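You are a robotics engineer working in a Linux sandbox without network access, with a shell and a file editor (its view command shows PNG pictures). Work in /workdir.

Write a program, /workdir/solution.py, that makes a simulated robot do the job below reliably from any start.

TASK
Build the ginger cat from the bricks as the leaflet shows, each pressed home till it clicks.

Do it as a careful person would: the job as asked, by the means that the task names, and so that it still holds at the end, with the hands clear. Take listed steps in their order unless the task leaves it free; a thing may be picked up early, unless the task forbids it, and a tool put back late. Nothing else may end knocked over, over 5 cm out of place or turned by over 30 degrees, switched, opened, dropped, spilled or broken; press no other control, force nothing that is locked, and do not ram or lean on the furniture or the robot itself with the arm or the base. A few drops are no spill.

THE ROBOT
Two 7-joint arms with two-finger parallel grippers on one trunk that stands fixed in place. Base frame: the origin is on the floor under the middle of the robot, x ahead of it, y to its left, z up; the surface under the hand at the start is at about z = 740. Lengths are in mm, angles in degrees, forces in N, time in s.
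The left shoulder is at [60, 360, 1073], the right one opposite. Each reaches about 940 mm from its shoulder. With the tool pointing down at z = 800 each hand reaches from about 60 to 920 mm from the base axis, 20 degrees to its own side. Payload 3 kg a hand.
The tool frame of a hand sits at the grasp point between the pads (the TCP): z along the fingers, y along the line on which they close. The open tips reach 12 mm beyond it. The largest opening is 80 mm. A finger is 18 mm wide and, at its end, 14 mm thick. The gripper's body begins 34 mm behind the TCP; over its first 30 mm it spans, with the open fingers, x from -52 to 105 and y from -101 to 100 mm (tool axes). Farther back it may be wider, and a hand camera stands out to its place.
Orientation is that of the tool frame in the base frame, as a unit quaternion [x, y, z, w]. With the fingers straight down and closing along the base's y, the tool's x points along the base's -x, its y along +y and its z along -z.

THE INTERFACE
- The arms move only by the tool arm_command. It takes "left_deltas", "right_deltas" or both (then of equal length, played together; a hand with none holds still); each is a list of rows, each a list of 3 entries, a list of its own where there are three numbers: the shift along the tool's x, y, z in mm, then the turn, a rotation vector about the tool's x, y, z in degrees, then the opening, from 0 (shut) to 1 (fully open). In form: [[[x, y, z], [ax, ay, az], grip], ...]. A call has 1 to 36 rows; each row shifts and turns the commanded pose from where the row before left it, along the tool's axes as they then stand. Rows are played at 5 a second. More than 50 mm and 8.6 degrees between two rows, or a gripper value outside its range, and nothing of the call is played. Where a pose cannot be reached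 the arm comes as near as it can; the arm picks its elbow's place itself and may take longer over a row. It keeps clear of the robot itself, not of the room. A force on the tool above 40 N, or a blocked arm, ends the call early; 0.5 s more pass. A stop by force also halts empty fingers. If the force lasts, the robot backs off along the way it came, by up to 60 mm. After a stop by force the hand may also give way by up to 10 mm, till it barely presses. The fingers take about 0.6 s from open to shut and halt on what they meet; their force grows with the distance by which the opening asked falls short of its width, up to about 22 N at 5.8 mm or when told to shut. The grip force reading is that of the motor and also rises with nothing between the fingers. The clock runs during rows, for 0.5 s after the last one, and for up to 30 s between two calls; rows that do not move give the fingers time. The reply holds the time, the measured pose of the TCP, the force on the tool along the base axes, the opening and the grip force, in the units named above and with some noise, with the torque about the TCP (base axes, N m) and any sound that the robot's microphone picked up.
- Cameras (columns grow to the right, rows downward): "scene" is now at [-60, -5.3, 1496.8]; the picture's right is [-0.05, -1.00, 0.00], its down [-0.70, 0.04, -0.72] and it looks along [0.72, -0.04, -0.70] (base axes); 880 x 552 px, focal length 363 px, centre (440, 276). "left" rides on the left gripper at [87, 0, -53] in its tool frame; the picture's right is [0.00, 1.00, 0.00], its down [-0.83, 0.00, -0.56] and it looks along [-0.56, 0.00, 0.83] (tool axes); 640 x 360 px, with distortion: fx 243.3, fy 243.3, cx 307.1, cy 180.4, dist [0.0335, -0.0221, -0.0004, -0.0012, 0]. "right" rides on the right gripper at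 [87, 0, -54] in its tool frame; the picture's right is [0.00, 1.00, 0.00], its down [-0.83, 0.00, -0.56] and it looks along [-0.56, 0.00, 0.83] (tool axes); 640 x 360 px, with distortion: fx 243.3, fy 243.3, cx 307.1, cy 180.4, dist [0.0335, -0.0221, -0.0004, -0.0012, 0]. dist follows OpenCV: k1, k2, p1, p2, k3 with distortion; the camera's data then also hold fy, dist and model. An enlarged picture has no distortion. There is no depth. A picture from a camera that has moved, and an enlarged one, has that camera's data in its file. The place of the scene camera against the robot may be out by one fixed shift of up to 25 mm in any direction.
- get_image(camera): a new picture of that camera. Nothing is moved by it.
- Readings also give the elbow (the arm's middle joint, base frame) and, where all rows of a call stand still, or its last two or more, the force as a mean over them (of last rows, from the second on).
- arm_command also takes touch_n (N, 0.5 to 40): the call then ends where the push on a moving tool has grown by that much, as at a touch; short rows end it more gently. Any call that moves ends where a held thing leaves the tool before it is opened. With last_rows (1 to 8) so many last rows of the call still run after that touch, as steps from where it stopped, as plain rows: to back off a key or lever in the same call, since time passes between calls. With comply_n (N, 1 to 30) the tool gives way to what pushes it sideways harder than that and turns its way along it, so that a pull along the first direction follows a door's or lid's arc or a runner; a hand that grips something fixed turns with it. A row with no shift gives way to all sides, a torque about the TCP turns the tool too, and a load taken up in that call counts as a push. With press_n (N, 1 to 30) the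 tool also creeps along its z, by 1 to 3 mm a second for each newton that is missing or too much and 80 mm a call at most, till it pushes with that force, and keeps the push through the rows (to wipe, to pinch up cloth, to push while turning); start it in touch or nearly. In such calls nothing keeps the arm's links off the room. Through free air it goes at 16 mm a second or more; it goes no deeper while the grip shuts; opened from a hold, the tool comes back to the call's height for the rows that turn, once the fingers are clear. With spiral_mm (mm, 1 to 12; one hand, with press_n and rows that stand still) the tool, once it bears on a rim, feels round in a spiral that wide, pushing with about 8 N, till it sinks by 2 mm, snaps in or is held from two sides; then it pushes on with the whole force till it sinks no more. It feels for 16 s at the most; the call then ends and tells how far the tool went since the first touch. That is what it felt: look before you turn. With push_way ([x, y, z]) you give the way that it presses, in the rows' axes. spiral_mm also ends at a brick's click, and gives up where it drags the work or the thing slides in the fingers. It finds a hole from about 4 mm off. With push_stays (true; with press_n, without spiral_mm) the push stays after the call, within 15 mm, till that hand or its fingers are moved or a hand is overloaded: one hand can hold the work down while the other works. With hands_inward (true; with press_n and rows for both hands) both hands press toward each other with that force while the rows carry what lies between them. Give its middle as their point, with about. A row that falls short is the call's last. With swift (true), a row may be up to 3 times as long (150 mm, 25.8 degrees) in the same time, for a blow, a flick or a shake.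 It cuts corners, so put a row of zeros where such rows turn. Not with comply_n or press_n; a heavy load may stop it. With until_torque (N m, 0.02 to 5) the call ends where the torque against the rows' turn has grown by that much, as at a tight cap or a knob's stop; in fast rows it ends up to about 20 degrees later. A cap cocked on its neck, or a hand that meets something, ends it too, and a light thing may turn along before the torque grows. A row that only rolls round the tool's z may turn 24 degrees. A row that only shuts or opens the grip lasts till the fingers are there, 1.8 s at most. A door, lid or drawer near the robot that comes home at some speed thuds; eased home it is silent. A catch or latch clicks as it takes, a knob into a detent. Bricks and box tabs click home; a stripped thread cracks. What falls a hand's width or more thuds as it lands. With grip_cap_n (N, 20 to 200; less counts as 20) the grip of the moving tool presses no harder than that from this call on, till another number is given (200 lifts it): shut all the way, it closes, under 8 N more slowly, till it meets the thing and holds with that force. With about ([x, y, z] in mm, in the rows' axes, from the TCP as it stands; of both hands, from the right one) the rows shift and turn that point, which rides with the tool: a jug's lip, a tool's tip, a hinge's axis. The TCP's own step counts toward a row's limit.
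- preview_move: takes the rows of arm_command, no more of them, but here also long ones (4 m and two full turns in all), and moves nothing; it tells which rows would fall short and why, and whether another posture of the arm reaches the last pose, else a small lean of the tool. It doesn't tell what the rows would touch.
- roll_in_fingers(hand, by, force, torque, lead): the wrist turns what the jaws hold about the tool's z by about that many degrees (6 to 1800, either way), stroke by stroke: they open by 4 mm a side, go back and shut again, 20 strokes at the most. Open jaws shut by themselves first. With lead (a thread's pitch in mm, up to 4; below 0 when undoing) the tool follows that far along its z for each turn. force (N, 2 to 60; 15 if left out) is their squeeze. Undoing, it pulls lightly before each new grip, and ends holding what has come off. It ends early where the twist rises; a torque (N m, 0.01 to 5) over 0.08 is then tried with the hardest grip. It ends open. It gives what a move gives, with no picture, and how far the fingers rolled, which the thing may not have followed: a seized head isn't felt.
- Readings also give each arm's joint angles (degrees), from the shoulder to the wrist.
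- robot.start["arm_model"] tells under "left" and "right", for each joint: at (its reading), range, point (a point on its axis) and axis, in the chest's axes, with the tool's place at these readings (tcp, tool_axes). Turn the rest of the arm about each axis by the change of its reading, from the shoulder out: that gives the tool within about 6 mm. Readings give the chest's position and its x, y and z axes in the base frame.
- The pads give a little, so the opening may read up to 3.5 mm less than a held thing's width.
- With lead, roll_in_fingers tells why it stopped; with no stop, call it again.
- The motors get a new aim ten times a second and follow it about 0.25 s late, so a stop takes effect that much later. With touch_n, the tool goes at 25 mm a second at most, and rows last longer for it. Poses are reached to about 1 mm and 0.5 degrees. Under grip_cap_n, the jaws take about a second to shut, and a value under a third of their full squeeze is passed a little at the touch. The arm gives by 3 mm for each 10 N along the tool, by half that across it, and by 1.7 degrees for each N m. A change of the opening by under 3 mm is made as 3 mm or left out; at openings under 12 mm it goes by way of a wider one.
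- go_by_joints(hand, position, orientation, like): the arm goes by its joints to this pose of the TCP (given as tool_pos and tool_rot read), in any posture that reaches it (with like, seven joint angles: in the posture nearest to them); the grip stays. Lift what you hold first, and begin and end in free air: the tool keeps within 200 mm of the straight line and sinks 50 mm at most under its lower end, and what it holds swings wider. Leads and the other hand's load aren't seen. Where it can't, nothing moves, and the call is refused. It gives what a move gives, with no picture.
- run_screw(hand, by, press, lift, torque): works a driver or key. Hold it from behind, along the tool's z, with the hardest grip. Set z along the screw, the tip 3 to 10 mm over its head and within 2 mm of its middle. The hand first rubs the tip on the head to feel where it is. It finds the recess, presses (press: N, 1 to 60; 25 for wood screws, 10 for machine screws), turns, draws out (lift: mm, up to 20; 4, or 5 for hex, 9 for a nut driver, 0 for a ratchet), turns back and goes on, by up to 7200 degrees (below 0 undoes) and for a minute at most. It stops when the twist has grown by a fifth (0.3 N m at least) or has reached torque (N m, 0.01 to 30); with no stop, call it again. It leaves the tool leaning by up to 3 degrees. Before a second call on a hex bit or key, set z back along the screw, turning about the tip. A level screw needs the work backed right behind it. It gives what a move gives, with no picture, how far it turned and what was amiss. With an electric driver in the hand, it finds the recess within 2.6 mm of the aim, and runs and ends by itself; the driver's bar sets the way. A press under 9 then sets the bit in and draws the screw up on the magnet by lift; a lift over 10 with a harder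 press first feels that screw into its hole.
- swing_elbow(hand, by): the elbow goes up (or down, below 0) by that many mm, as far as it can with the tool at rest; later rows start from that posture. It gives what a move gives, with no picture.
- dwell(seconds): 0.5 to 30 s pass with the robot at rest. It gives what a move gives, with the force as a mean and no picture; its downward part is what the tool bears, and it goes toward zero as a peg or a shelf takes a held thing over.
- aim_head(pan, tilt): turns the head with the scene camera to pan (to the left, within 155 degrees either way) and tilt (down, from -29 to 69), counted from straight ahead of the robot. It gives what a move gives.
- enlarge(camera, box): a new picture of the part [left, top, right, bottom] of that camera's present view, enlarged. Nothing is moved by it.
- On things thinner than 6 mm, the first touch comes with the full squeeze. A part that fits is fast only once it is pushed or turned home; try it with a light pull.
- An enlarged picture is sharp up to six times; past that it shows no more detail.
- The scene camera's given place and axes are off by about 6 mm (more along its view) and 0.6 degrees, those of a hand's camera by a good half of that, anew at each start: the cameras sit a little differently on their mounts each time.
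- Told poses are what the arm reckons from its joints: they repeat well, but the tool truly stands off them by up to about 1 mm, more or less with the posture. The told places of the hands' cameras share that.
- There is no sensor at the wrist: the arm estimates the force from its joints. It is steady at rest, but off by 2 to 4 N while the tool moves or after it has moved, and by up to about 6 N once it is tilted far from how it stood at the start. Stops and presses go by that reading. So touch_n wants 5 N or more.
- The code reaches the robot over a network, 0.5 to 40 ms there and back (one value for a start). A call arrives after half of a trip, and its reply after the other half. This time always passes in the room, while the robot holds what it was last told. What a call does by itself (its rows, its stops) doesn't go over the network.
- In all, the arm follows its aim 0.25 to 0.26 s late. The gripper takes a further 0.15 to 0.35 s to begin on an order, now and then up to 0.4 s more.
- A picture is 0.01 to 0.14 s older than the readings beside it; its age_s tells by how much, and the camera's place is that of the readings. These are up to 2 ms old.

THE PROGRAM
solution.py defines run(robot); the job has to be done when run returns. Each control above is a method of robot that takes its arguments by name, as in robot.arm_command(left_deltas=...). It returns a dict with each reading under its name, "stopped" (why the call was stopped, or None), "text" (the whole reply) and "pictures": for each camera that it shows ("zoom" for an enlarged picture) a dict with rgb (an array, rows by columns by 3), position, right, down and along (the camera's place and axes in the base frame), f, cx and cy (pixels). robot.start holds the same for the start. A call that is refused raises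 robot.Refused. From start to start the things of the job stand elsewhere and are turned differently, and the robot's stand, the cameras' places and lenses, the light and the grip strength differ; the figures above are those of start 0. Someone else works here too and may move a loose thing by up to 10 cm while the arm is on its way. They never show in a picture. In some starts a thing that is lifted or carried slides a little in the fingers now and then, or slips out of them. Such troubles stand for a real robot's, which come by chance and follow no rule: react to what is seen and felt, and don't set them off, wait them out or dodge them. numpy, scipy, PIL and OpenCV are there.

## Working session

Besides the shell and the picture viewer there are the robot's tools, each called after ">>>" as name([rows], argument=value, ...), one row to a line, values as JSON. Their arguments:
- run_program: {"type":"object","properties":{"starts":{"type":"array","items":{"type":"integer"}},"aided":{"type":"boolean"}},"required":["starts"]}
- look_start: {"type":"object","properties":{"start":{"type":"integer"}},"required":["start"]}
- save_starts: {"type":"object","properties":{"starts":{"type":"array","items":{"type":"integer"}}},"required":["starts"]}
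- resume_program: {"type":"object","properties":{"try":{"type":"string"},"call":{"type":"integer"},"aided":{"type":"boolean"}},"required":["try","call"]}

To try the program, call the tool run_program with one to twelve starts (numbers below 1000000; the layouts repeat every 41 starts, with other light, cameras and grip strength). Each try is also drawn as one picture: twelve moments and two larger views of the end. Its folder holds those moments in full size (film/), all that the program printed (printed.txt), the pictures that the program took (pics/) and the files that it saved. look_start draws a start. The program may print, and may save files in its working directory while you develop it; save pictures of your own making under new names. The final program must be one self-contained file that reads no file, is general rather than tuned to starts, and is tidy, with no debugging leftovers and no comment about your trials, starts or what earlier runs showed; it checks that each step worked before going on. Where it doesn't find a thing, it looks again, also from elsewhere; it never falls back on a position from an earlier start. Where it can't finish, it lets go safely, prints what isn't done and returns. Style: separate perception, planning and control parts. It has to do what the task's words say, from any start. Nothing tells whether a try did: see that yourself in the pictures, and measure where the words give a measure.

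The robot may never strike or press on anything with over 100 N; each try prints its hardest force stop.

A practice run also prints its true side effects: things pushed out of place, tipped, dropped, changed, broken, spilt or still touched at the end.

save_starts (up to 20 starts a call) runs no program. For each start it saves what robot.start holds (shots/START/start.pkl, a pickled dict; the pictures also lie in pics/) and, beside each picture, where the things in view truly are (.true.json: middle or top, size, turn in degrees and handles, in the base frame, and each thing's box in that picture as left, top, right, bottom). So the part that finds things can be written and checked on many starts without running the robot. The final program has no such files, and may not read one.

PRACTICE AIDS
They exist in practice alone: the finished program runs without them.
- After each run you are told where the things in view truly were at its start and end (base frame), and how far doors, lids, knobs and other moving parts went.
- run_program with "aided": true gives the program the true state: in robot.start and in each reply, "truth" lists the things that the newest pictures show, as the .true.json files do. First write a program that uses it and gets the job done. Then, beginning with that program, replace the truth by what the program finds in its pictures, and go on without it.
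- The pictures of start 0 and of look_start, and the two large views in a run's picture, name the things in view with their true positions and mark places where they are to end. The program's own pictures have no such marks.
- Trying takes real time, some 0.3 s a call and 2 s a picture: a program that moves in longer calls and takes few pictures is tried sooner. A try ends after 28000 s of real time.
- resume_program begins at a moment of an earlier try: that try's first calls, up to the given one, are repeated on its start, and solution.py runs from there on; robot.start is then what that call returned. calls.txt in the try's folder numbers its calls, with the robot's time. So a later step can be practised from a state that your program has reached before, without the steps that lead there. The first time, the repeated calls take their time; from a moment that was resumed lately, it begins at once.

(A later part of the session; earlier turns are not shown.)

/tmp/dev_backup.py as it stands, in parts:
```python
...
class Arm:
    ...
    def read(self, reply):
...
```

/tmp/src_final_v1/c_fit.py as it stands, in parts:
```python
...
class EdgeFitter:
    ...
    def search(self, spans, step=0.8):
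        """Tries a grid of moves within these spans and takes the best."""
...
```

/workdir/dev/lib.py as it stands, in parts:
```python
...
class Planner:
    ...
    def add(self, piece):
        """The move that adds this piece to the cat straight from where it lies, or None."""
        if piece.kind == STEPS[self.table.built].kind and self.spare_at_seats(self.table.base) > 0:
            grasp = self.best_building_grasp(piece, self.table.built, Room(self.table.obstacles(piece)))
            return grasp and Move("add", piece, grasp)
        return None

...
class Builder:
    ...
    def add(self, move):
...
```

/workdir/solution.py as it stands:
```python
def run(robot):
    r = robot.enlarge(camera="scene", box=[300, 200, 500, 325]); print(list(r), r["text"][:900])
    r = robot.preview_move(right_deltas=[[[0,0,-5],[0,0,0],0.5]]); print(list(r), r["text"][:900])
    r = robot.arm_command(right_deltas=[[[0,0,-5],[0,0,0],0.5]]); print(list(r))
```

```bash
cd /workdir; dev/build.sh final; python3 - <<'E'
import ast,re,collections
s=open('/workdir/solution.py').read(); t=ast.parse(s)
names=set()
for n in ast.walk(t):
    if isinstance(n,(ast.FunctionDef,ast.ClassDef)): names.add(n.name)
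    if isinstance(n,(ast.Import,ast.ImportFrom)): names|={(a.asname or a.name) for a in n.names}
for n in t.body:
    if isinstance(n,ast.Assign):
        for x in ast.walk(n.targets[0]):
            if isinstance(x,ast.Name): names.add(x.id)
print([n for n in names if len(re.findall(r'\b'+n+r'\b',s))<2])
print(len(s.splitlines()), max(map(len,s.splitlines())))
print([l for l in s.splitlines() if re.search(r'open\(|pickle|truth|trial|debug|TODO|start [0-9]',l)])
E
python3 -m pyflakes solution.py 2>&1 | head; grep -n "print(" solution.py; cat src/c_fit.py src/e_calib.py
```

```text
['__str__', 'run']
2313 120
[]
python3.13: No module named pyflakes
2308:        print("Not sure:", doubt)
2310:        print("Not done: {} pieces, from the {} of step {} on.".format(len(left), left[0].kind, left[0].number))
2311:        print("Last trouble:", trouble or "the moves made no headway")
2313:        print("The cat is built.")


# ======================================================================================
# Perception: pictures and the fitting of edge models
# ======================================================================================

BODY_EDGE, STUD_RIM, DETAIL = range(3)
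PIXEL_SHIFT = 0.5
EDGE_CONTRAST = 0.012
ON_TABLE = (9, 9, 0, 0, 0, 9)
UNBOUND = (9, 9, 9, 9, 9, 9)


class View:
    """A picture without distortion, with its camera and what is known to block its sight."""

    def __init__(self, picture, correction):
        self.rgb = np.asarray(picture["rgb"], np.float32)
        self.size = np.array(self.rgb.shape[1::-1])
        self.f = float(picture["f"])
        self.centre = np.array([picture["cx"], picture["cy"]], float) - PIXEL_SHIFT
        self.told = camera_pose(picture)
        self.pose = self.told @ correction
        self.tool = None
        self.blockers = []
        self.tensor, self.directions = self._edge_maps()

    def _edge_maps(self):
        """The colour gradient's tensor, and the edges as vectors of twice their angle."""
        smooth = cv2.GaussianBlur(self.rgb, (0, 0), 0.9)
        dx = cv2.Sobel(smooth, cv2.CV_32F, 1, 0, scale=1 / 8)
        dy = cv2.Sobel(smooth, cv2.CV_32F, 0, 1, scale=1 / 8)
        tensor = np.stack([(dx * dx).sum(2), (dx * dy).sum(2), (dy * dy).sum(2)], axis=2)
        light = cv2.GaussianBlur(self.rgb.max(axis=2), (0, 0), 12) + 40
        tensor /= (light * light)[..., None]
        doubled = np.stack([tensor[..., 0] - tensor[..., 2], 2 * tensor[..., 1]], axis=2)
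        strength = np.sqrt(np.linalg.norm(doubled, axis=2, keepdims=True)) + 1e-9
        return tensor, doubled / (strength * (strength + EDGE_CONTRAST))

    @property
    def eye(self):
        return self.pose[:3, 3]

    def behind(self, solids):
        """The same view, with these bodies in the way as well."""
        view = copy.copy(self)
        view.blockers = self.blockers + list(solids)
        return view

    def project(self, points):
        local = (np.asarray(points) - self.eye) @ self.pose[:3, :3]
        return self.centre + self.f * local[..., :2] / np.maximum(local[..., 2:], 1.0)

    def on_level(self, pixels, z):
        """Where the rays through these pixels meet the level z."""
        flat = (np.asarray(pixels, float) - self.centre) / self.f
        rays = np.concatenate([flat, np.ones_like(flat[..., :1])], axis=-1) @ self.pose[:3, :3].T
        return self.eye + rays * (z - self.eye[2]) / np.minimum(rays[..., 2:], -1e-3)

    def scale(self, point):
        """Pixels for each mm at this point."""
        return self.f / max((point - self.eye) @ self.pose[:3, 2], 1.0)

    def shows(self, points, border=2):
        pixels = self.project(points)
        shown = np.all((pixels > border) & (pixels < self.size - 1 - border), axis=1)
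        for solid in self.blockers:
            shown &= ~solid.hides(points, self.eye)
        return shown

    def outline(self, corners):
        return cv2.convexHull(self.project(corners).clip(-9999, 9999).astype(np.float32))[:, 0]

    def mask(self, corner_sets, grow=0):
        """The pixels that these convex bodies cover."""
        mask = np.zeros(self.rgb.shape[:2], np.uint8)
        for corners in corner_sets:
            fill(mask, self.outline(corners))
        return widen(mask, grow) > 0


def camera_pose(picture):
    pose = shift(*picture["position"])
    axes = np.column_stack([picture[name] for name in ("right", "down", "along")])
    pose[:3, :3] = Rotation.from_matrix(axes).as_matrix()
    return pose


def fill(mask, polygon):
    cv2.fillConvexPoly(mask, np.round(polygon * 16).astype(np.int32), 1, shift=4)


def widen(mask, pixels):
    """Grows a mask by so many pixels, or shrinks it if they are below 0."""
    radius = int(round(abs(pixels)))
    disc = cv2.getStructuringElement(cv2.MORPH_ELLIPSE, (2 * radius + 1,) * 2)
    return (cv2.dilate if pixels > 0 else cv2.erode)(mask.astype(np.uint8), disc)


def sample(image, pixels):
    """The image between its pixels; pixels has the shape (n, m, 2)."""
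    return cv2.remap(image, pixels.astype(np.float32), None, cv2.INTER_LINEAR)


def line_rows(start, end, first, second, sort, spacing=2.0):
    """Points on a straight edge, each with its tangent, the normals of the edge's faces and its sort."""
    length = np.linalg.norm(end - start)
    count = max(int(length / spacing), 2)
    return [[*start + share * (end - start), *(end - start) / length, *first, *second, sort]
            for share in (np.arange(count) + 0.5) / count]


def ring_rows(centre, radius, normal, sort, count=12):
    angles = (np.arange(count) + 0.5) * 2 * np.pi / count
    return [[*centre + radius * np.array([x, y, 0]), -y, x, 0, *normal, *normal, sort]
            for x, y in zip(np.cos(angles), np.sin(angles))]


def underside_rows(kind):
    """The inner rim and the tubes of a piece's underside."""
    rim = box(*((-half, half) for half in kind.half - WALL), [0])[[0, 1, 3, 2, 0]]
    tubes = box((np.arange(1, kind.columns) - kind.columns / 2) * PITCH, [0], [0])
    rows = [line_rows(start, end, -UP, -UP, DETAIL) for start, end in zip(rim, rim[1:])]
    rows += [ring_rows(tube, radius, -UP, DETAIL) for tube in tubes for radius in TUBE_RADII]
    return sum(rows, [])


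class Model:
    """The edges of bodies and studs that move as one, as points with their tangents."""

    def __init__(self, solids, studs=(), details=()):
        self.solids, self.studs = solids, np.reshape(studs, (-1, 3))
        rows = [line_rows(*edge, BODY_EDGE) for solid in self.solids for edge in solid.edges()]
        rows += [ring_rows(stud + STUD_HEIGHT * UP, radius, UP, sort) for stud in self.studs
                 for radius, sort in ((STUD_RADIUS, STUD_RIM), (HOLE_RADIUS, DETAIL))]
        table = np.array(sum(rows, list(details)))
        self.points, self.tangents = table[:, 0:3], table[:, 3:6]
        self.faces, self.sort = table[:, 6:12].reshape(-1, 2, 3), table[:, 12]
        tops = self.points[self.sort == STUD_RIM]
        self.corners = np.vstack([solid.corners for solid in self.solids] + [tops])
        self.middle = (self.corners.min(axis=0) + self.corners.max(axis=0)) / 2

    def facing(self, eye):
        """The indices of the edge points that the model does not hide from this eye."""
        rays = eye - self.points
        rays /= np.linalg.norm(rays, axis=1, keepdims=True)
        index = np.flatnonzero((np.einsum("nfk,nk->nf", self.faces, rays) > 0.02).any(axis=1))
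        for solid in self.solids:
            index = index[~solid.hides(self.points[index], eye)]
        body = index[self.sort[index] == BODY_EDGE]
        points, rays = self.points[body, None], rays[body, None]
        rise = self.studs[:, 2] + STUD_HEIGHT * 0.8 - points[..., 2]
        passing = points[..., :2] + rays[..., :2] * (rise / np.maximum(rays[..., 2], 0.05))[..., None]
        near = np.linalg.norm(passing - self.studs[:, :2], axis=2) < STUD_RADIUS + 0.5
        return np.setdiff1d(index, body[(near & (rise > 0)).any(axis=1)])


@lru_cache(maxsize=None)
def piece_model(kind):
    return Model([kind.body], kind.studs, underside_rows(kind))


@lru_cache(maxsize=None)
def cat_model(count):
    """The base with the first so many pieces on it."""
    parts = cat_parts(count)
    return Model([kind.body.moved(seat) for kind, seat in parts],
                 np.vstack([apply(seat, kind.studs) for kind, seat in parts]))


@lru_cache(maxsize=None)
def leaflet_model():
    """The sheet's outline and that of the green view from above on it."""
    return Model([Solid(box(depths, *sides)).moved(SHEET)
                  for depths, sides in (((0, 0.4), SHEET_SIZE), ((-0.4, 0), SHEET_PLAN_VIEW))])


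@dataclass
class Fit:
    """A model's pose, how well the picture bears its edges out, and the share of them in view."""
    pose: np.ndarray
    support: float
    shown: float


class EdgeFitter:
    """Moves a model till its edges lie on those of a picture.

    Moves are six numbers: shifts along and turns about the model's own axes, at its middle.
    """

    def __init__(self, view, model, pose):
        self.view, self.model, self.pose = view, model, pose
        self.pick_edges()

    def pick_edges(self):
        facing = self.model.facing(apply(inverse(self.pose), self.view.eye))
        self.index = facing[self.view.shows(apply(self.pose, self.model.points[facing]))]
        self.shown = len(self.index) / max(len(facing), 1)

    def moved(self, move):
        return self.pose @ shift(*self.model.middle) @ from_vector(move) @ shift(*-self.model.middle)

    def layout(self, stride=1):
        """The edge points in the picture, their normals, and their travel for each move."""
        index = self.index[::stride]
        points = self.model.points[index]
        pixels = self.view.project(apply(self.pose, points))
        along = self.view.project(apply(self.pose, points + 0.1 * self.model.tangents[index])) - pixels
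        normals = along[:, ::-1] * [1, -1] / (np.linalg.norm(along, axis=1, keepdims=True) + 1e-9)
        travel = [self.view.project(apply(self.moved(move), points)) - pixels for move in np.eye(6) * 0.1]
        return pixels, normals, np.stack(travel, axis=2) / 0.1

    @staticmethod
    def agreement(directions, pixels, normals):
        """How well the picture's edges agree with the model's, for each set of pixels."""
        doubled = np.column_stack([normals[:, 0] ** 2 - normals[:, 1] ** 2, 2 * normals.prod(axis=1)])
        return np.einsum("mnk,nk->mn", sample(directions, pixels), doubled)

    def search(self, spans, step=0.8):
        """Tries a grid of moves within these spans and takes the best."""
        if len(self.index) < 12:
            return self
        pixels, normals, travel = self.layout(stride=2 * (len(self.index) // 700) + 1)
        radius = np.linalg.norm(self.model.corners - self.model.middle, axis=1).max()
        steps = [step] * 3 + [1.5 * np.degrees(step / radius)] * 3
        axes = [np.arange(-round(span / size), round(span / size) + 1) * size for span, size in zip(spans, steps)]
        moves = np.array(list(itertools.product(*axes)), np.float32)
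        blur = 0.4 * step * self.view.scale(self.pose[:3, 3])
        directions = cv2.GaussianBlur(self.view.directions, (0, 0), blur)
        rates = travel.reshape(-1, 6).T.astype(np.float32)
        scores = [self.agreement(directions, pixels + (chunk @ rates).reshape(len(chunk), -1, 2), normals).mean(1)
                  for chunk in np.array_split(moves, len(moves) // 1000 + 1)]
        self.pose = self.moved(moves[np.argmax(np.concatenate(scores))])
        self.pick_edges()
        return self

    def offsets(self, pixels, normals, reach):
        """How far along its normal each point finds an edge, and how clear that edge is."""
        along = np.linspace(-1.5, 1.5, 25) * reach
        tensor = sample(self.view.tensor, pixels[:, None] + along[:, None] * normals[:, None])
        nx, ny = normals[:, :1], normals[:, 1:]
        profile = np.sqrt(np.maximum(
            nx * nx * tensor[..., 0] + 2 * nx * ny * tensor[..., 1] + ny * ny * tensor[..., 2], 0))
        profile = cv2.GaussianBlur(profile, (7, 1), 0.4 / (along[1] - along[0]))
        left, middle, right = profile[:, :-2], profile[:, 1:-1], profile[:, 2:]
        clear = middle / (middle + 2 * EDGE_CONTRAST) * ((middle >= left) & (middle > right))
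        best = np.argmax(clear * np.exp(-(along[1:-1] / reach) ** 2), axis=1)
        at = np.arange(len(best)), best
        bend = np.maximum(2 * middle[at] - left[at] - right[at], 1e-9)
        fine = np.clip((right[at] - left[at]) / (2 * bend), -0.5, 0.5)
        return along[best + 1] + fine * (along[1] - along[0]), clear[at] ** 2

    def refine(self, freedom, reaches=(1.0, 0.8, 0.6, 0.5, 0.4, 0.4)):
        """Least squares on the nearest edges. freedom: how far each move may be off beforehand."""
        stiffness = np.diag(1 / np.maximum(freedom, 1e-4) ** 2)
        total = np.zeros(6)
        scale = self.view.scale(self.pose[:3, 3])
        for reach in reaches if len(self.index) >= 12 else ():
            reach = max(reach * scale, 1.3)
            pixels, normals, travel = self.layout()
            offsets, clear = self.offsets(pixels, normals, reach)
            rates = np.einsum("nk,nkm->nm", normals, travel)
            move = np.zeros(6)
            for _ in range(4):
                weights = clear / (1 + ((offsets - rates @ move) / (0.4 * reach)) ** 2) ** 2
                move = np.linalg.solve((rates.T * weights) @ rates + stiffness,
                                       (rates.T * weights) @ offsets - stiffness @ total)
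            total += move
            self.pose = self.moved(move)
        return self

    def result(self):
        if len(self.index) < 12:
            return Fit(self.pose, 0.0, self.shown)
        pixels, normals, _ = self.layout()
        agreement = self.agreement(self.view.directions, pixels[None], normals)[0]
        body = self.model.sort[self.index] == BODY_EDGE
        support = np.mean([agreement[group].mean() for group in (body, ~body) if group.sum() >= 6])
        return Fit(self.pose, float(support), self.shown)


# ======================================================================================
# Perception: the cameras' true places
# ======================================================================================

def solve_camera(sightings, doubt, base, base_doubt):
    """A camera's correction, the base's pose and the misfit, from where the base seemed to be.

    sightings: pairs of the camera's told pose and the base's pose in the camera's frame.
    doubt: how far the camera's place (mm) and axes (degrees) may be off.
    base, base_doubt: where the base is thought to be, and how far that may be off.
    """
    marks = box((-80, 80), (-48, 48), [FLAT])
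    spreads = np.r_[np.repeat(doubt, 3), base_doubt, base_doubt, min(base_doubt, 1.0), base_doubt]

    def unpack(values):
        placed = level_pose(*base[:2, 3] + values[6:8], TABLE_Z + values[8], yaw_of(base) + values[9])
        return from_vector(values[:6]), placed

    def misfit(values):
        correction, placed = unpack(values)
        errors = [apply(told @ correction @ seen, marks) - apply(placed, marks) for told, seen in sightings]
        return np.r_[np.ravel(errors) / 0.5, values / spreads]

    solution = least_squares(misfit, np.zeros(10))
    return *unpack(solution.x), 0.5 * np.sqrt(np.mean(solution.fun[:-10] ** 2))


def facing_like(pose, reference):
    """The bare base looks the same when turned half round; this picks the nearer of the two."""
    return pose if abs(wrap(yaw_of(pose) - yaw_of(reference))) < 90 else pose @ turn(z=180)
```

```bash
cd /workdir; cat src/d_detect.py; ls runs | sed 's/.*start//' | sort -n | uniq | tr '\n' ' '; ls shots | sort -n | tr '\n' ' '
```

```text
# ======================================================================================
# Perception: finding the pieces, the base and the leaflet
# ======================================================================================

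FAMILY = {"white": "white", "green": "green", "orange": "warm", "red": "warm", "brown": "warm"}
TABLE_TONES = np.array([0.07, -0.2, 5.0])
TABLE_LIGHT = np.array([1.0, 0.88, 0.62])


class Colours:
    """A picture's pixels sorted by their colour against that of the table round them."""

    def __init__(self, view):
        logs = np.log(cv2.GaussianBlur(view.rgb, (0, 0), 1.2) + 6)
        tones = np.dstack([logs[..., 0] - logs[..., 1], logs[..., 2] - logs[..., 1], logs[..., 0]])
        plain = np.all(np.abs(tones - TABLE_TONES)[..., :2] < (0.36, 0.38), axis=2) & (view.rgb.max(axis=2) > 55)
        typical = np.median(tones[plain], axis=0) if plain.any() else TABLE_TONES
        bare = plain & np.all(np.abs(tones - typical)[..., :2] < (0.1, 0.11), axis=2)
        reach = 25 * view.scale(view.on_level(view.size / 2, TABLE_Z))
        for _ in range(2):
            self.tones = tones - self._spread(tones, bare, typical, reach)
            bare &= self.tones[..., 1] < 0.025
        red, blue, light = self.tones.transpose(2, 0, 1)
        self.table = self._largest_hull(bare)
        grey = (np.abs(red) < 0.2) & (light > -0.9)
        lit = widen(grey & (blue > 0.06), -2)
        near_lit = cv2.distanceTransform(1 - lit, cv2.DIST_L2, 3) < 0.6 * reach
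        shaded = grey & near_lit & (cv2.GaussianBlur(blue.clip(-0.05, 0.08), (0, 0), 1.5) > 0.022)
        self.masks = {"warm": red > 0.22, "green": red < -0.25, "white": shaded}

    @staticmethod
    def _spread(tones, bare, typical, reach, thin=8):
        """The table's tones, carried over the things that lie on it."""
        weighted = np.dstack([tones * bare[..., None], bare]).astype(np.float32)
        small = cv2.resize(weighted, None, fx=1 / thin, fy=1 / thin, interpolation=cv2.INTER_AREA)
        small = cv2.GaussianBlur(small, (0, 0), max(reach / thin, 1.0))
        mean = (small[..., :3] + 1e-3 * typical) / (small[..., 3:] + 1e-3)
        return cv2.resize(mean.astype(np.float32), tones.shape[1::-1])

    @staticmethod
    def _largest_hull(mask):
        hull = np.zeros(mask.shape, np.uint8)
        for blob in blobs(widen(mask, -2), 1)[:1]:
            fill(hull, cv2.convexHull(cv2.findNonZero(blob.astype(np.uint8)))[:, 0])
        return hull > 0

    def name(self, region):
        """The colour of a region. The warm ones are told by differences of light, which glare leaves as they are."""
        if not region.any():
            return None
        redness, blueness, light = self.tones[region].T
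        if np.median(redness) < -0.2:
            return "green"
        if np.median(redness) < 0.15:
            return "white" if np.median(blueness) > 0.02 else None
        red, green, blue = TABLE_LIGHT[:, None] * np.exp(2.2 * (light + [0 * light, -redness, blueness - redness]))
        chroma = np.maximum(red - blue, 1e-3)
        if np.median((green - blue) / chroma) < 0.055:
            return "red"
        return "orange" if np.percentile(chroma, 75) > 0.52 else "brown"

    def match(self, region, kind):
        """Whether a region may be of a kind's colour. In deep shade white looks like the table, and orange brown."""
        name = self.name(region)
        if (kind.colour, name) == ("white", None):
            return (self.masks["white"] & region).sum() > 0.15 * region.sum()
        if (kind.colour, name) == ("orange", "brown"):
            return replace(kind, colour=name) not in KINDS
        return name == kind.colour


def blobs(mask, least):
    """The connected parts of a mask with at least so many pixels, the largest first."""
    _, labels, stats, _ = cv2.connectedComponentsWithStats(mask.astype(np.uint8))
    areas = stats[1:, cv2.CC_STAT_AREA]
    return [labels == 1 + i for i in np.argsort(-areas)[:40] if areas[i] >= least]


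def centre_of(blob):
    return np.argwhere(blob).mean(axis=0)[::-1]


@dataclass(eq=False)
class Piece:
    """A loose piece where it was last seen."""
    kind: Kind
    pose: np.ndarray
    support: float = 0.0

    @property
    def corners(self):
        return apply(self.pose, piece_model(self.kind).corners)

    @property
    def bounds(self):
        return self.kind.bounds.moved(self.pose)

    @property
    def radius(self):
        return np.linalg.norm(self.kind.half)

    @property
    def standing(self):
        """Whether it is on the table, the right way up."""
        return tilt_of(self.pose) < 0.5 and abs(self.pose[2, 3] - TABLE_Z) < 0.5

    def overlaps(self, other):
        return self.bounds.distance(other.bounds.corners.mean(axis=0)) < 3


def settled(kind, pose):
    """A piece after it has come to rest on the table under this pose."""
    model, normal = piece_model(kind), pose[:3, :3] @ kind.face_under(pose)
    rest = turn(*swing(normal, -UP)) @ pose
    slide = apply(pose, model.middle) - apply(rest, model.middle)
    return Piece(kind, shift(*slide[:2], TABLE_Z - apply(rest, model.corners)[:, 2].min()) @ rest)


class Silhouettes:
    """Lays the outlines of models over one blob, seen from above on the level z, 1 mm a cell."""

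    def __init__(self, view, blob, unknown, z, margin):
        self.eye, self.z = view.eye, z
        rim = view.on_level(cv2.convexHull(cv2.findNonZero(blob.astype(np.uint8)))[:, 0], z)[:, :2]
        self.spot = (rim.min(axis=0) + rim.max(axis=0)) / 2
        reach = np.minimum(rim.max(axis=0) - self.spot, 200) + margin
        self.origin = self.spot - reach
        xs, ys = np.meshgrid(*(start + np.arange(2 * size) for start, size in zip(self.origin, reach)))
        pixels = view.project(np.dstack([xs, ys, np.full_like(xs, z)]))
        self.worth = sample(np.where(blob, 1, np.where(unknown, 0, -1)).astype(np.float32), pixels)
        self.worth /= max(self.worth.clip(min=0).sum(), 1)

    def best(self, model, rest):
        """The best place for a model that rests in this way, with the share of the blob it explains."""
        pose = shift(*self.spot, self.z) @ rest
        rays = apply(pose, model.corners) - self.eye
        cast = self.eye[:2] + rays[:, :2] * (self.z - self.eye[2]) / rays[:, 2:]
        low = cast.min(axis=0)
        size = (np.ceil(cast.max(axis=0) - low) + 1).astype(int)[::-1]
        if np.any(size > self.worth.shape):
            return -np.inf, pose
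        stamp = np.zeros(size, np.uint8)
        fill(stamp, cv2.convexHull((cast - low).astype(np.float32))[:, 0])
        _, score, _, at = cv2.minMaxLoc(cv2.matchTemplate(self.worth, stamp.astype(np.float32), cv2.TM_CCORR))
        parallax = (self.eye[2] - apply(pose, model.middle)[2]) / (self.eye[2] - self.z)
        return score, shift(*(self.origin + at - low) * parallax) @ pose

    def ranked(self, model, rests, count):
        return sorted((self.best(model, rest) for rest in rests), key=lambda found: -found[0])[:count]


def upright(period, step=9):
    return [turn(z=yaw) for yaw in range(0, period, step)]


def explain_blob(view, colours, blob, unknown, family):
    """The piece that best accounts for a blob, or for a part of it."""
    shapes = {(kind.form, kind.columns): kind for kind in KINDS if FAMILY[kind.colour] == family}
    silhouettes = Silhouettes(view, blob, unknown, TABLE_Z, 30)
    guesses = [(score, kind, pose) for kind in shapes.values() for score, pose
               in silhouettes.ranked(piece_model(kind), upright(kind.period), 4 if kind.form == "slope" else 2)]
    top = max(score for score, _, _ in guesses)
    best, best_merit = None, 0.0
    for score, shape, pose in guesses:
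        if score < 0.62 * top:
            continue
        fit = EdgeFitter(view, piece_model(shape), pose).search((3, 3, 0, 0, 0, 8)).refine(ON_TABLE).result()
        region = view.mask([apply(fit.pose, shape.body.corners)])
        kind = Kind(colours.name(region & ~unknown), shape.form, shape.columns)
        inside, outside = (region & blob).sum(), (region & ~blob & ~unknown).sum()
        merit = fit.support + 0.5 * (inside - outside) / (blob.sum() * top)
        if kind in KINDS and fit.support > 0.55 and fit.shown > 0.6 and inside > 1.5 * outside and merit > best_merit:
            best, best_merit = Piece(kind, fit.pose, fit.support), merit
    return best


def find_pieces(view, known):
    """The loose pieces in a picture. known: corner sets of other things that it may show."""
    colours = Colours(view)
    unknown = view.mask([solid.corners for solid in view.blockers] + list(known), 2)
    pieces = []
    for family, mask in colours.masks.items():
        queue = blobs(widen(widen(mask & ~unknown, -1), 1), 60)
        while queue:
            blob = queue.pop()
            spot = view.on_level(centre_of(blob), TABLE_Z + FLAT)
            area = blob.sum() / view.scale(spot) ** 2
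            cut = blob[[0, -1]].any() or blob[:, [0, -1]].any()
            if cut or not (200 < area < 12000 and colours.table[blob].mean() > 0.3):
                continue
            piece = explain_blob(view, colours, blob, unknown, family)
            if piece:
                pieces.append(piece)
                taken = view.mask([piece.corners], view.scale(spot))
                unknown |= taken
                queue += blobs(widen(widen(blob & ~taken, -2), 2), 60)
    return pieces


@lru_cache(maxsize=None)
def tipped_rests(kind):
    """A piece tipped over each of its edges and corners by several angles, with its lowest corner on the level 0."""
    rests, tips = [], itertools.product(range(0, kind.period, 30), (20, 42, 66, 90, 116, 142, 163))
    for edge, angle in [(0, 0), (0, 180), *tips]:
        tipped = turn(y=angle) @ turn(z=edge)
        corners = apply(tipped, piece_model(kind).corners)
        rests.append(shift(*-apply(tipped, piece_model(kind).middle)[:2], -corners[:, 2].min()) @ tipped)
    return rests


def stray_blobs(view, colours, kind, known):
    """The patches of a piece's colour that the known things, pairs of kind and pose, do not explain."""
    family = FAMILY[kind.colour]
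    scale = view.scale(view.on_level(view.size / 2, TABLE_Z))
    alike = [apply(pose, piece_model(other).corners) for other, pose in known if FAMILY[other.colour] == family]
    fingers = [solid.corners for solid in view.blockers]
    mask = colours.masks[family] & ~view.mask(alike + fingers, 2 * scale)
    found = blobs(widen(widen(mask, -1.5 * scale), 1.5 * scale), 80 * scale ** 2)
    return [blob for blob in found if blob.sum() < 15000 * scale ** 2]


def levels_under(view, blob, solids):
    """The heights at which the thing that makes this blob might rest."""
    levels = {TABLE_Z}
    for solid in solids:
        top = solid.corners[:, 2].max()
        middle = view.on_level(centre_of(blob), top + 8)
        if solid.distance(middle - [0, 0, 9]) < 14 and all(other.distance(middle) > 0 for other in solids):
            levels.add(round(top))
    return levels


def stray_guesses(view, kind, patches, unknown, solids):
    """Poses in which a piece would cover one of these patches: picked by outline, then by edges."""
    model, guesses = piece_model(kind), []
    for blob in patches[:2]:
        ranked = []
        for level in levels_under(view, blob, solids):
            silhouettes = Silhouettes(view, blob, unknown, level, 30)
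            for rest in tipped_rests(kind):
                ranked += silhouettes.ranked(model, [spin @ rest for spin in upright(360, 12)], 4)
        ranked.sort(key=lambda found: -found[0])
        fitters = (EdgeFitter(view, model, pose).search((2.4, 2.4, 2.4, 0, 0, 0), 1.2) for _, pose in ranked[:200])
        fits = [fitter.refine(UNBOUND, (2.5, 2, 1.5)).result() for fitter in fitters]
        guesses += [fit.pose for fit in sorted(fits, key=lambda fit: -fit.support * min(fit.shown, 0.7))[:30]]
    return guesses


def fit_freely(view, kind, pose):
    """The fit of a piece near this pose; flat on the table, if that explains the picture as well."""
    fitter = EdgeFitter(view, piece_model(kind), pose).search((2.4, 2.4, 2.4, 0, 0, 0))
    fitter.refine(UNBOUND, (2.5, 2, 1.5, 1.2)).pick_edges()
    free = fitter.refine(UNBOUND).result()
    rest = settled(kind, free.pose).pose
    change, upward = to_vector(inverse(free.pose) @ rest), np.abs(rest[2, :3]) > 0.99
    if free.support > 0.55 and upward.any() and np.linalg.norm(change[:3]) < 12 and np.linalg.norm(change[3:]) < 15:
        fitter = EdgeFitter(view, piece_model(kind), rest).search(np.r_[5 * ~upward, 3 * upward])
        flat = fitter.refine(9 * np.r_[~upward, upward]).result()
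        if flat.support > free.support - 0.05:
            return flat
    return free


def unrest(kind, pose, solids):
    """How far a piece at this pose floats, or sinks into the table or into bodies that it may have nudged."""
    model = piece_model(kind)
    over_table = apply(pose, model.corners)[:, 2].min() - TABLE_Z
    over_others = min(solid.distance(apply(pose, model.points)).min() for solid in solids)
    inside = any(solid.distance(apply(pose, model.middle)) < 0 for solid in solids)
    return max(-2 * over_table, -over_others - STUD_HEIGHT, min(over_table, over_others), 99 * inside)


def find_stray(view, kind, known, guesses=()):
    """A piece that may lie in any way, also on other things, or None. guesses: poses to try as well."""
    colours = Colours(view)
    solids = [other.bounds.moved(pose) for other, pose in known]
    patches = stray_blobs(view, colours, kind, known)
    covered = view.mask([solid.corners for solid in view.blockers], 2)
    view = view.behind(solid for solid, (other, _) in zip(solids, known) if other != BASE or kind.colour == BASE.colour)
    unknown = view.mask([solid.corners for solid in view.blockers], 2)
    best, best_merit = None, 0.0
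    for pose in [*guesses, *stray_guesses(view, kind, patches, unknown, solids)]:
        fit = fit_freely(view, kind, pose)
        region = view.mask([apply(fit.pose, kind.body.corners)])
        merit = fit.support - 0.04 * max(unrest(kind, fit.pose, solids) - 4, 0)
        if merit < 0.64 or fit.shown < 0.5 or not colours.match(region & ~covered, kind):
            continue
        merit += 0.5 * max([(region & blob).sum() / blob.sum() for blob in patches], default=0)
        merit -= 0.5 * (region & ~colours.masks[FAMILY[kind.colour]] & ~unknown).sum() / region.sum()
        if merit > best_merit:
            best, best_merit = Piece(kind, fit.pose, fit.support), merit
    return best


def true_side_up(view, piece):
    """The pose of a piece with no studs: only the rim of its underside shows that it lies on its top."""
    flipped = piece.pose @ shift(z=piece.kind.height) @ turn(x=180)
    return flipped if EdgeFitter(view, piece_model(piece.kind), flipped).result().support > 0.6 else piece.pose


def find_base(view, count=0, height_doubt=0.0):
    """The base with so many pieces on it, wherever it is in the picture, or None."""
    colours = Colours(view)
    coloured = colours.masks["warm"] | colours.masks["white"] if count else False
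    green = colours.masks["green"]
    unknown = view.mask([solid.corners for solid in view.blockers], 2) | coloured | green
    heights = TABLE_Z + np.linspace(-height_doubt, height_doubt, 7 if height_doubt else 1)
    model, fits = cat_model(count), []
    for blob in blobs(widen(widen(widen(green, 3), -6), 3), 200)[:3]:
        if blob.sum() / view.scale(view.on_level(centre_of(blob), TABLE_Z)) ** 2 < 2500:
            continue
        rough = Silhouettes(view, blob, unknown, TABLE_Z, 90).ranked(cat_model(0), upright(180, 4), 1)[0][1]
        rests = [turn(z=yaw_of(rough) + change) for change in np.arange(-6, 7, 1.5)]
        guesses = [Silhouettes(view, blob, unknown, z, 90).ranked(cat_model(0), rests, 1)[0] for z in heights]
        for _, pose in sorted(guesses, key=lambda guess: -guess[0])[:2]:
            for flip in (0, 180) if count else (0,):
                fitter = EdgeFitter(view, model, pose @ turn(z=flip))
                fitter.search((5, 5, height_doubt / 3, 0, 0, 1.5), 1.2)
                fitter.refine(UNBOUND if height_doubt else ON_TABLE, (1.2, 1, 1, 0.8, 0.6, 0.5, 0.4))
                fits.append(fitter.result())
    best = max(fits, key=lambda fit: fit.support, default=None)
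    return best if best and best.support > 0.55 and best.shown > 0.5 else None


def find_leaflet(view):
    """The leaflet's pose, found from the green view from above that is printed on it, or None."""
    mark = apply(SHEET, [0, *np.mean(SHEET_PLAN_VIEW, axis=1)])
    fits = []
    for blob in blobs(widen(Colours(view).masks["green"], 1), 150)[:4]:
        spot = view.on_level(centre_of(blob), TABLE_Z + mark[2])
        for yaw in range(-48, 49, 8):
            fitter = EdgeFitter(view, leaflet_model(), level_pose(*spot, yaw) @ shift(*-mark))
            fitter.search((21, 15, 0, 0, 0, 4), 3.0).refine(ON_TABLE, (4, 3, 2, 2))
            fits.append(fitter.result())
    best = max(fits, key=lambda fit: fit.support * fit.shown, default=None)
    return best if best and best.support > 0.5 and best.shown > 0.45 else None
0 1 2 3 4 5 6 7 8 9 10 11 12 13 14 15 16 17 18 19 20 21 22 23 24 25 26 27 28 29 30 31 41 42 44 45 47 51 52 57 67 83 0 1 2 3 4 5 6 7 8 9 10 11 12 13 14 15 16 17 18 19 
```

```bash
cd /workdir; cp solution.py /tmp/final_v2.py; cp -r src /tmp/src_final_v2; md5sum solution.py
```

```text
fd0efcfbb8ea2e300b9cf53f36915c14  solution.py
```

>>> run_program(starts=[32,33,34,35,36,37])

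```text
start 32: the program ran to its end; ended at 925 s after 492 calls; force stops 0; side effects: none; picture: runs/038_start32/film.png
truly, at the start (base frame, mm): green base plate middle [782.0, -96.0, 745.0], turned -73.0 degrees; white two-by-two brick middle [692.0, -247.0, 752.0], turned 86.0 degrees; white two-by-two brick middle [733.0, -401.0, 752.0], turned -84.0 degrees; orange two-by-two brick middle [609.0, -424.0, 752.0], turned -120.0 degrees; orange two-by-two brick middle [717.0, 111.0, 752.0], turned -93.0 degrees; orange two-by-six brick middle [802.0, -365.0, 752.0], turned 84.0 degrees; orange two-by-three brick middle [722.0, 49.0, 752.0], turned -73.0 degrees; brown two-by-two brick middle [793.0, -243.0, 752.0], turned -70.0 degrees; white two-by-two brick middle [666.0, -318.0, 752.0], turned 68.0 degrees; orange two-by-two building tile middle [671.0, -380.0, 743.0], turned 76.0 degrees; red two-by-two building plate middle [846.0, -248.0, 745.0], turned -81.0 degrees; brown one-by-two brick middle [578.0, -182.0, 752.0], turned -114.0 degrees; white two-by-four brick middle [701.0, 196.0, 752.0], turned -85.0 degrees; orange one-by-two brick middle [626.0, 13.0, 752.0], turned -109.0 degrees; orange two-by-two brick middle [798.0, 90.0, 752.0], turned 125.0 degrees; green one-by-two brick middle [584.0, 86.0, 752.0], turned -58.0 degrees
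truly, at the end (base frame, mm): green base plate middle [770.0, -96.0, 745.0], turned -74.0 degrees; white two-by-two brick middle [761.0, -65.0, 758.0], turned 106.0 degrees; white two-by-two brick middle [779.0, -127.0, 816.0], turned -74.0 degrees; orange two-by-two brick middle [761.0, -65.0, 777.0], turned -74.0 degrees; orange two-by-two brick middle [779.0, -127.0, 861.0], turned -74.0 degrees; orange two-by-six brick middle [770.0, -96.0, 797.0], turned 106.0 degrees; orange two-by-three brick middle [759.0, -57.0, 816.0], turned 106.0 degrees; brown two-by-two brick middle [770.0, -96.0, 816.0], turned -74.0 degrees; white two-by-two brick middle [779.0, -126.0, 758.0], turned 106.0 degrees; orange two-by-two building tile middle [766.0, -80.0, 827.0], turned 106.0 degrees; red two-by-two building plate middle [779.0, -127.0, 829.0], turned -74.0 degrees; brown one-by-two brick middle [755.0, -42.0, 835.0], turned 16.0 degrees; white two-by-four brick middle [779.0, -127.0, 841.0], turned -74.0 degrees; orange one-by-two brick middle [755.0, -42.0, 854.0], turned 16.0 degrees; orange two-by-two brick middle [779.0, -126.0, 777.0], turned -164.0 degrees; green one-by-two brick middle [772.0, -104.0, 861.0], turned 16.0 degrees
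The cat is built.

start 33: the program ran to its end; ended at 898 s after 479 calls; force stops 0; side effects: none; picture: runs/038_start33/film.png
truly, at the start (base frame, mm): green base plate middle [737.0, -128.0, 745.0], turned -76.0 degrees; white two-by-two brick middle [706.0, -258.0, 752.0], turned 86.0 degrees; white two-by-two brick middle [725.0, -405.0, 752.0], turned -98.0 degrees; orange two-by-two brick middle [724.0, -463.0, 752.0], turned -68.0 degrees; orange two-by-two brick middle [772.0, 103.0, 752.0], turned -78.0 degrees; orange two-by-six brick middle [785.0, -369.0, 752.0], turned 82.0 degrees; orange two-by-three brick middle [709.0, 56.0, 752.0], turned -92.0 degrees; brown two-by-two brick middle [790.0, -251.0, 752.0], turned -82.0 degrees; white two-by-two brick middle [603.0, -278.0, 752.0], turned 108.0 degrees; orange two-by-two building tile middle [589.0, -334.0, 743.0], turned 69.0 degrees; red two-by-two building plate middle [726.0, -342.0, 745.0], turned -113.0 degrees; brown one-by-two brick middle [636.0, -170.0, 752.0], turned -88.0 degrees; white two-by-four brick middle [722.0, 172.0, 752.0], turned -81.0 degrees; orange one-by-two brick middle [662.0, 83.0, 752.0], turned -98.0 degrees; orange two-by-two brick middle [783.0, 175.0, 752.0], turned 85.0 degrees; green one-by-two brick middle [596.0, 53.0, 752.0], turned -108.0 degrees
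truly, at the end (base frame, mm): green base plate middle [725.0, -125.0, 745.0], turned -76.0 degrees; white two-by-two brick middle [717.0, -94.0, 758.0], turned 104.0 degrees; white two-by-two brick middle [732.0, -156.0, 816.0], turned -77.0 degrees; orange two-by-two brick middle [717.0, -94.0, 777.0], turned 14.0 degrees; orange two-by-two brick middle [732.0, -156.0, 777.0], turned -76.0 degrees; orange two-by-six brick middle [725.0, -125.0, 797.0], turned 104.0 degrees; orange two-by-three brick middle [715.0, -86.0, 816.0], turned -77.0 degrees; brown two-by-two brick middle [725.0, -125.0, 816.0], turned -76.0 degrees; white two-by-two brick middle [732.0, -156.0, 758.0], turned -166.0 degrees; orange two-by-two building tile middle [721.0, -110.0, 827.0], turned 103.0 degrees; red two-by-two building plate middle [732.0, -156.0, 829.0], turned -77.0 degrees; brown one-by-two brick middle [712.0, -71.0, 835.0], turned 13.0 degrees; white two-by-four brick middle [732.0, -156.0, 841.0], turned -77.0 degrees; orange one-by-two brick middle [712.0, -71.0, 854.0], turned 13.0 degrees; orange two-by-two brick middle [732.0, -157.0, 861.0], turned 103.0 degrees; green one-by-two brick middle [727.0, -133.0, 861.0], turned 13.0 degrees
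The cat is built.

start 34: the program ran to its end; ended at 954 s after 511 calls; force stops 0; side effects: none; picture: runs/038_start34/film.png
truly, at the start (base frame, mm): green base plate middle [715.0, -84.0, 745.0], turned -73.0 degrees; white two-by-two brick middle [725.0, -213.0, 752.0], turned 98.0 degrees; white two-by-two brick middle [717.0, -277.0, 752.0], turned -82.0 degrees; orange two-by-two brick middle [784.0, -344.0, 752.0], turned -125.0 degrees; orange two-by-two brick middle [901.0, 73.0, 752.0], turned -91.0 degrees; orange two-by-six brick middle [877.0, -375.0, 752.0], turned 71.0 degrees; orange two-by-three brick middle [705.0, 67.0, 752.0], turned -82.0 degrees; brown two-by-two brick middle [873.0, -265.0, 752.0], turned -114.0 degrees; white two-by-two brick middle [672.0, -340.0, 752.0], turned 107.0 degrees; orange two-by-two building tile middle [725.0, -384.0, 743.0], turned 79.0 degrees; red two-by-two building plate middle [775.0, -264.0, 745.0], turned -97.0 degrees; brown one-by-two brick middle [634.0, -234.0, 752.0], turned -100.0 degrees; white two-by-four brick middle [720.0, 171.0, 752.0], turned -88.0 degrees; orange one-by-two brick middle [586.0, 86.0, 752.0], turned -96.0 degrees; orange two-by-two brick middle [828.0, 118.0, 752.0], turned 99.0 degrees; green one-by-two brick middle [590.0, 35.0, 752.0], turned -85.0 degrees
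truly, at the end (base frame, mm): green base plate middle [700.0, -84.0, 745.0], turned -72.0 degrees; white two-by-two brick middle [690.0, -54.0, 758.0], turned 108.0 degrees; white two-by-two brick middle [710.0, -114.0, 758.0], turned 18.0 degrees; orange two-by-two brick middle [710.0, -114.0, 777.0], turned -72.0 degrees; orange two-by-two brick middle [690.0, -54.0, 777.0], turned -72.0 degrees; orange two-by-six brick middle [700.0, -84.0, 796.0], turned 108.0 degrees; orange two-by-three brick middle [688.0, -46.0, 816.0], turned -72.0 degrees; brown two-by-two brick middle [700.0, -84.0, 816.0], turned -72.0 degrees; white two-by-two brick middle [710.0, -114.0, 816.0], turned -161.0 degrees; orange two-by-two building tile middle [695.0, -69.0, 827.0], turned 108.0 degrees; red two-by-two building plate middle [711.0, -114.0, 829.0], turned -71.0 degrees; brown one-by-two brick middle [683.0, -31.0, 835.0], turned 18.0 degrees; white two-by-four brick middle [711.0, -114.0, 841.0], turned -71.0 degrees; orange one-by-two brick middle [683.0, -31.0, 854.0], turned -162.0 degrees; orange two-by-two brick middle [711.0, -114.0, 861.0], turned 109.0 degrees; green one-by-two brick middle [703.0, -92.0, 861.0], turned 19.0 degrees
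The cat is built.

start 35: the program ran to its end; ended at 882 s after 471 calls; force stops 0; side effects: none; picture: runs/038_start35/film.png
truly, at the start (base frame, mm): green base plate middle [701.0, -84.0, 745.0], turned -124.0 degrees; white two-by-two brick middle [716.0, -257.0, 752.0], turned 85.0 degrees; white two-by-two brick middle [863.0, -402.0, 752.0], turned -73.0 degrees; orange two-by-two brick middle [583.0, -339.0, 752.0], turned -96.0 degrees; orange two-by-two brick middle [877.0, -11.0, 752.0], turned -84.0 degrees; orange two-by-six brick middle [780.0, -368.0, 752.0], turned 88.0 degrees; orange two-by-three brick middle [712.0, 111.0, 752.0], turned -82.0 degrees; brown two-by-two brick middle [835.0, -224.0, 752.0], turned -110.0 degrees; white two-by-two brick middle [596.0, -273.0, 752.0], turned 59.0 degrees; orange two-by-two building tile middle [658.0, -436.0, 743.0], turned 56.0 degrees; red two-by-two building plate middle [701.0, -315.0, 745.0], turned -108.0 degrees; brown one-by-two brick middle [600.0, -217.0, 752.0], turned -86.0 degrees; white two-by-four brick middle [734.0, 184.0, 752.0], turned -88.0 degrees; orange one-by-two brick middle [574.0, 38.0, 752.0], turned -106.0 degrees; orange two-by-two brick middle [803.0, 59.0, 752.0], turned 93.0 degrees; green one-by-two brick middle [596.0, 100.0, 752.0], turned -96.0 degrees
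truly, at the end (base frame, mm): green base plate middle [681.0, -86.0, 745.0], turned -122.0 degrees; white two-by-two brick middle [698.0, -59.0, 758.0], turned 58.0 degrees; white two-by-two brick middle [664.0, -113.0, 816.0], turned -32.0 degrees; orange two-by-two brick middle [664.0, -113.0, 777.0], turned -122.0 degrees; orange two-by-two brick middle [698.0, -59.0, 777.0], turned -122.0 degrees; orange two-by-six brick middle [681.0, -86.0, 797.0], turned 58.0 degrees; orange two-by-three brick middle [702.0, -52.0, 816.0], turned -122.0 degrees; brown two-by-two brick middle [681.0, -86.0, 816.0], turned -122.0 degrees; white two-by-two brick middle [664.0, -113.0, 758.0], turned 58.0 degrees; orange two-by-two building tile middle [689.0, -72.0, 827.0], turned 58.0 degrees; red two-by-two building plate middle [664.0, -113.0, 829.0], turned -122.0 degrees; brown one-by-two brick middle [711.0, -39.0, 835.0], turned -32.0 degrees; white two-by-four brick middle [663.0, -113.0, 841.0], turned -122.0 degrees; orange one-by-two brick middle [711.0, -39.0, 854.0], turned -32.0 degrees; orange two-by-two brick middle [663.0, -113.0, 861.0], turned 58.0 degrees; green one-by-two brick middle [676.0, -93.0, 861.0], turned -32.0 degrees
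The cat is built.

start 36: the program ran to its end; ended at 955 s after 507 calls; force stops 0; side effects: none; picture: runs/038_start36/film.png
truly, at the start (base frame, mm): green base plate middle [746.0, -64.0, 745.0], turned -89.0 degrees; white two-by-two brick middle [834.0, -164.0, 752.0], turned 92.0 degrees; white two-by-two brick middle [725.0, -436.0, 752.0], turned -71.0 degrees; orange two-by-two brick middle [660.0, -455.0, 752.0], turned -64.0 degrees; orange two-by-two brick middle [839.0, 34.0, 752.0], turned -103.0 degrees; orange two-by-six brick middle [834.0, -350.0, 752.0], turned 89.0 degrees; orange two-by-three brick middle [845.0, -36.0, 752.0], turned -97.0 degrees; brown two-by-two brick middle [657.0, -191.0, 752.0], turned -64.0 degrees; white two-by-two brick middle [605.0, -262.0, 752.0], turned 128.0 degrees; orange two-by-two building tile middle [581.0, -332.0, 743.0], turned 87.0 degrees; red two-by-two building plate middle [702.0, -292.0, 745.0], turned -85.0 degrees; brown one-by-two brick middle [784.0, -225.0, 752.0], turned -87.0 degrees; white two-by-four brick middle [848.0, 208.0, 752.0], turned -76.0 degrees; orange one-by-two brick middle [774.0, 59.0, 752.0], turned -56.0 degrees; orange two-by-two brick middle [748.0, 166.0, 752.0], turned 124.0 degrees; green one-by-two brick middle [614.0, 59.0, 752.0], turned -92.0 degrees
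truly, at the end (base frame, mm): green base plate middle [731.0, -64.0, 745.0], turned -88.0 degrees; white two-by-two brick middle [732.0, -96.0, 816.0], turned 92.0 degrees; white two-by-two brick middle [732.0, -96.0, 758.0], turned 2.0 degrees; orange two-by-two brick middle [732.0, -96.0, 777.0], turned 2.0 degrees; orange two-by-two brick middle [730.0, -32.0, 777.0], turned -88.0 degrees; orange two-by-six brick middle [731.0, -64.0, 797.0], turned 92.0 degrees; orange two-by-three brick middle [730.0, -24.0, 816.0], turned -88.0 degrees; brown two-by-two brick middle [731.0, -64.0, 816.0], turned 2.0 degrees; white two-by-two brick middle [730.0, -32.0, 758.0], turned -178.0 degrees; orange two-by-two building tile middle [731.0, -48.0, 826.0], turned 92.0 degrees; red two-by-two building plate middle [733.0, -96.0, 829.0], turned -88.0 degrees; brown one-by-two brick middle [730.0, -8.0, 835.0], turned 2.0 degrees; white two-by-four brick middle [733.0, -96.0, 841.0], turned -88.0 degrees; orange one-by-two brick middle [730.0, -9.0, 854.0], turned 2.0 degrees; orange two-by-two brick middle [733.0, -97.0, 861.0], turned -88.0 degrees; green one-by-two brick middle [732.0, -73.0, 861.0], turned -178.0 degrees
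The cat is built.

start 37: the program ran to its end; ended at 958 s after 480 calls; force stops 0; side effects: none; picture: runs/038_start37/film.png
truly, at the start (base frame, mm): green base plate middle [745.0, -65.0, 745.0], turned -65.0 degrees; white two-by-two brick middle [775.0, -211.0, 752.0], turned 115.0 degrees; white two-by-two brick middle [784.0, -326.0, 752.0], turned -111.0 degrees; orange two-by-two brick middle [641.0, -447.0, 752.0], turned -72.0 degrees; orange two-by-two brick middle [863.0, -11.0, 752.0], turned -59.0 degrees; orange two-by-six brick middle [844.0, -252.0, 752.0], turned 83.0 degrees; orange two-by-three brick middle [621.0, 7.0, 752.0], turned -110.0 degrees; brown two-by-two brick middle [706.0, -250.0, 752.0], turned -62.0 degrees; white two-by-two brick middle [641.0, -327.0, 752.0], turned 120.0 degrees; orange two-by-two building tile middle [581.0, -364.0, 743.0], turned 101.0 degrees; red two-by-two building plate middle [723.0, -334.0, 745.0], turned -92.0 degrees; brown one-by-two brick middle [600.0, -242.0, 752.0], turned -112.0 degrees; white two-by-four brick middle [718.0, 173.0, 752.0], turned -87.0 degrees; orange one-by-two brick middle [595.0, 76.0, 752.0], turned -102.0 degrees; orange two-by-two brick middle [728.0, 68.0, 752.0], turned 115.0 degrees; green one-by-two brick middle [776.0, 75.0, 752.0], turned -79.0 degrees
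truly, at the end (base frame, mm): green base plate middle [733.0, -68.0, 745.0], turned -61.0 degrees; white two-by-two brick middle [718.0, -40.0, 758.0], turned -151.0 degrees; white two-by-two brick middle [749.0, -96.0, 758.0], turned -61.0 degrees; orange two-by-two brick middle [749.0, -96.0, 777.0], turned 29.0 degrees; orange two-by-two brick middle [718.0, -40.0, 777.0], turned 29.0 degrees; orange two-by-six brick middle [733.0, -68.0, 797.0], turned 119.0 degrees; orange two-by-three brick middle [714.0, -33.0, 816.0], turned -61.0 degrees; brown two-by-two brick middle [733.0, -68.0, 816.0], turned 29.0 degrees; white two-by-two brick middle [749.0, -96.0, 816.0], turned -151.0 degrees; orange two-by-two building tile middle [726.0, -54.0, 827.0], turned 119.0 degrees; red two-by-two building plate middle [749.0, -96.0, 829.0], turned -61.0 degrees; brown one-by-two brick middle [706.0, -19.0, 835.0], turned 29.0 degrees; white two-by-four brick middle [749.0, -96.0, 841.0], turned -61.0 degrees; orange one-by-two brick middle [706.0, -19.0, 854.0], turned 29.0 degrees; orange two-by-two brick middle [749.0, -96.0, 861.0], turned -61.0 degrees; green one-by-two brick middle [737.0, -75.0, 861.0], turned -151.0 degrees
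The cat is built.
```

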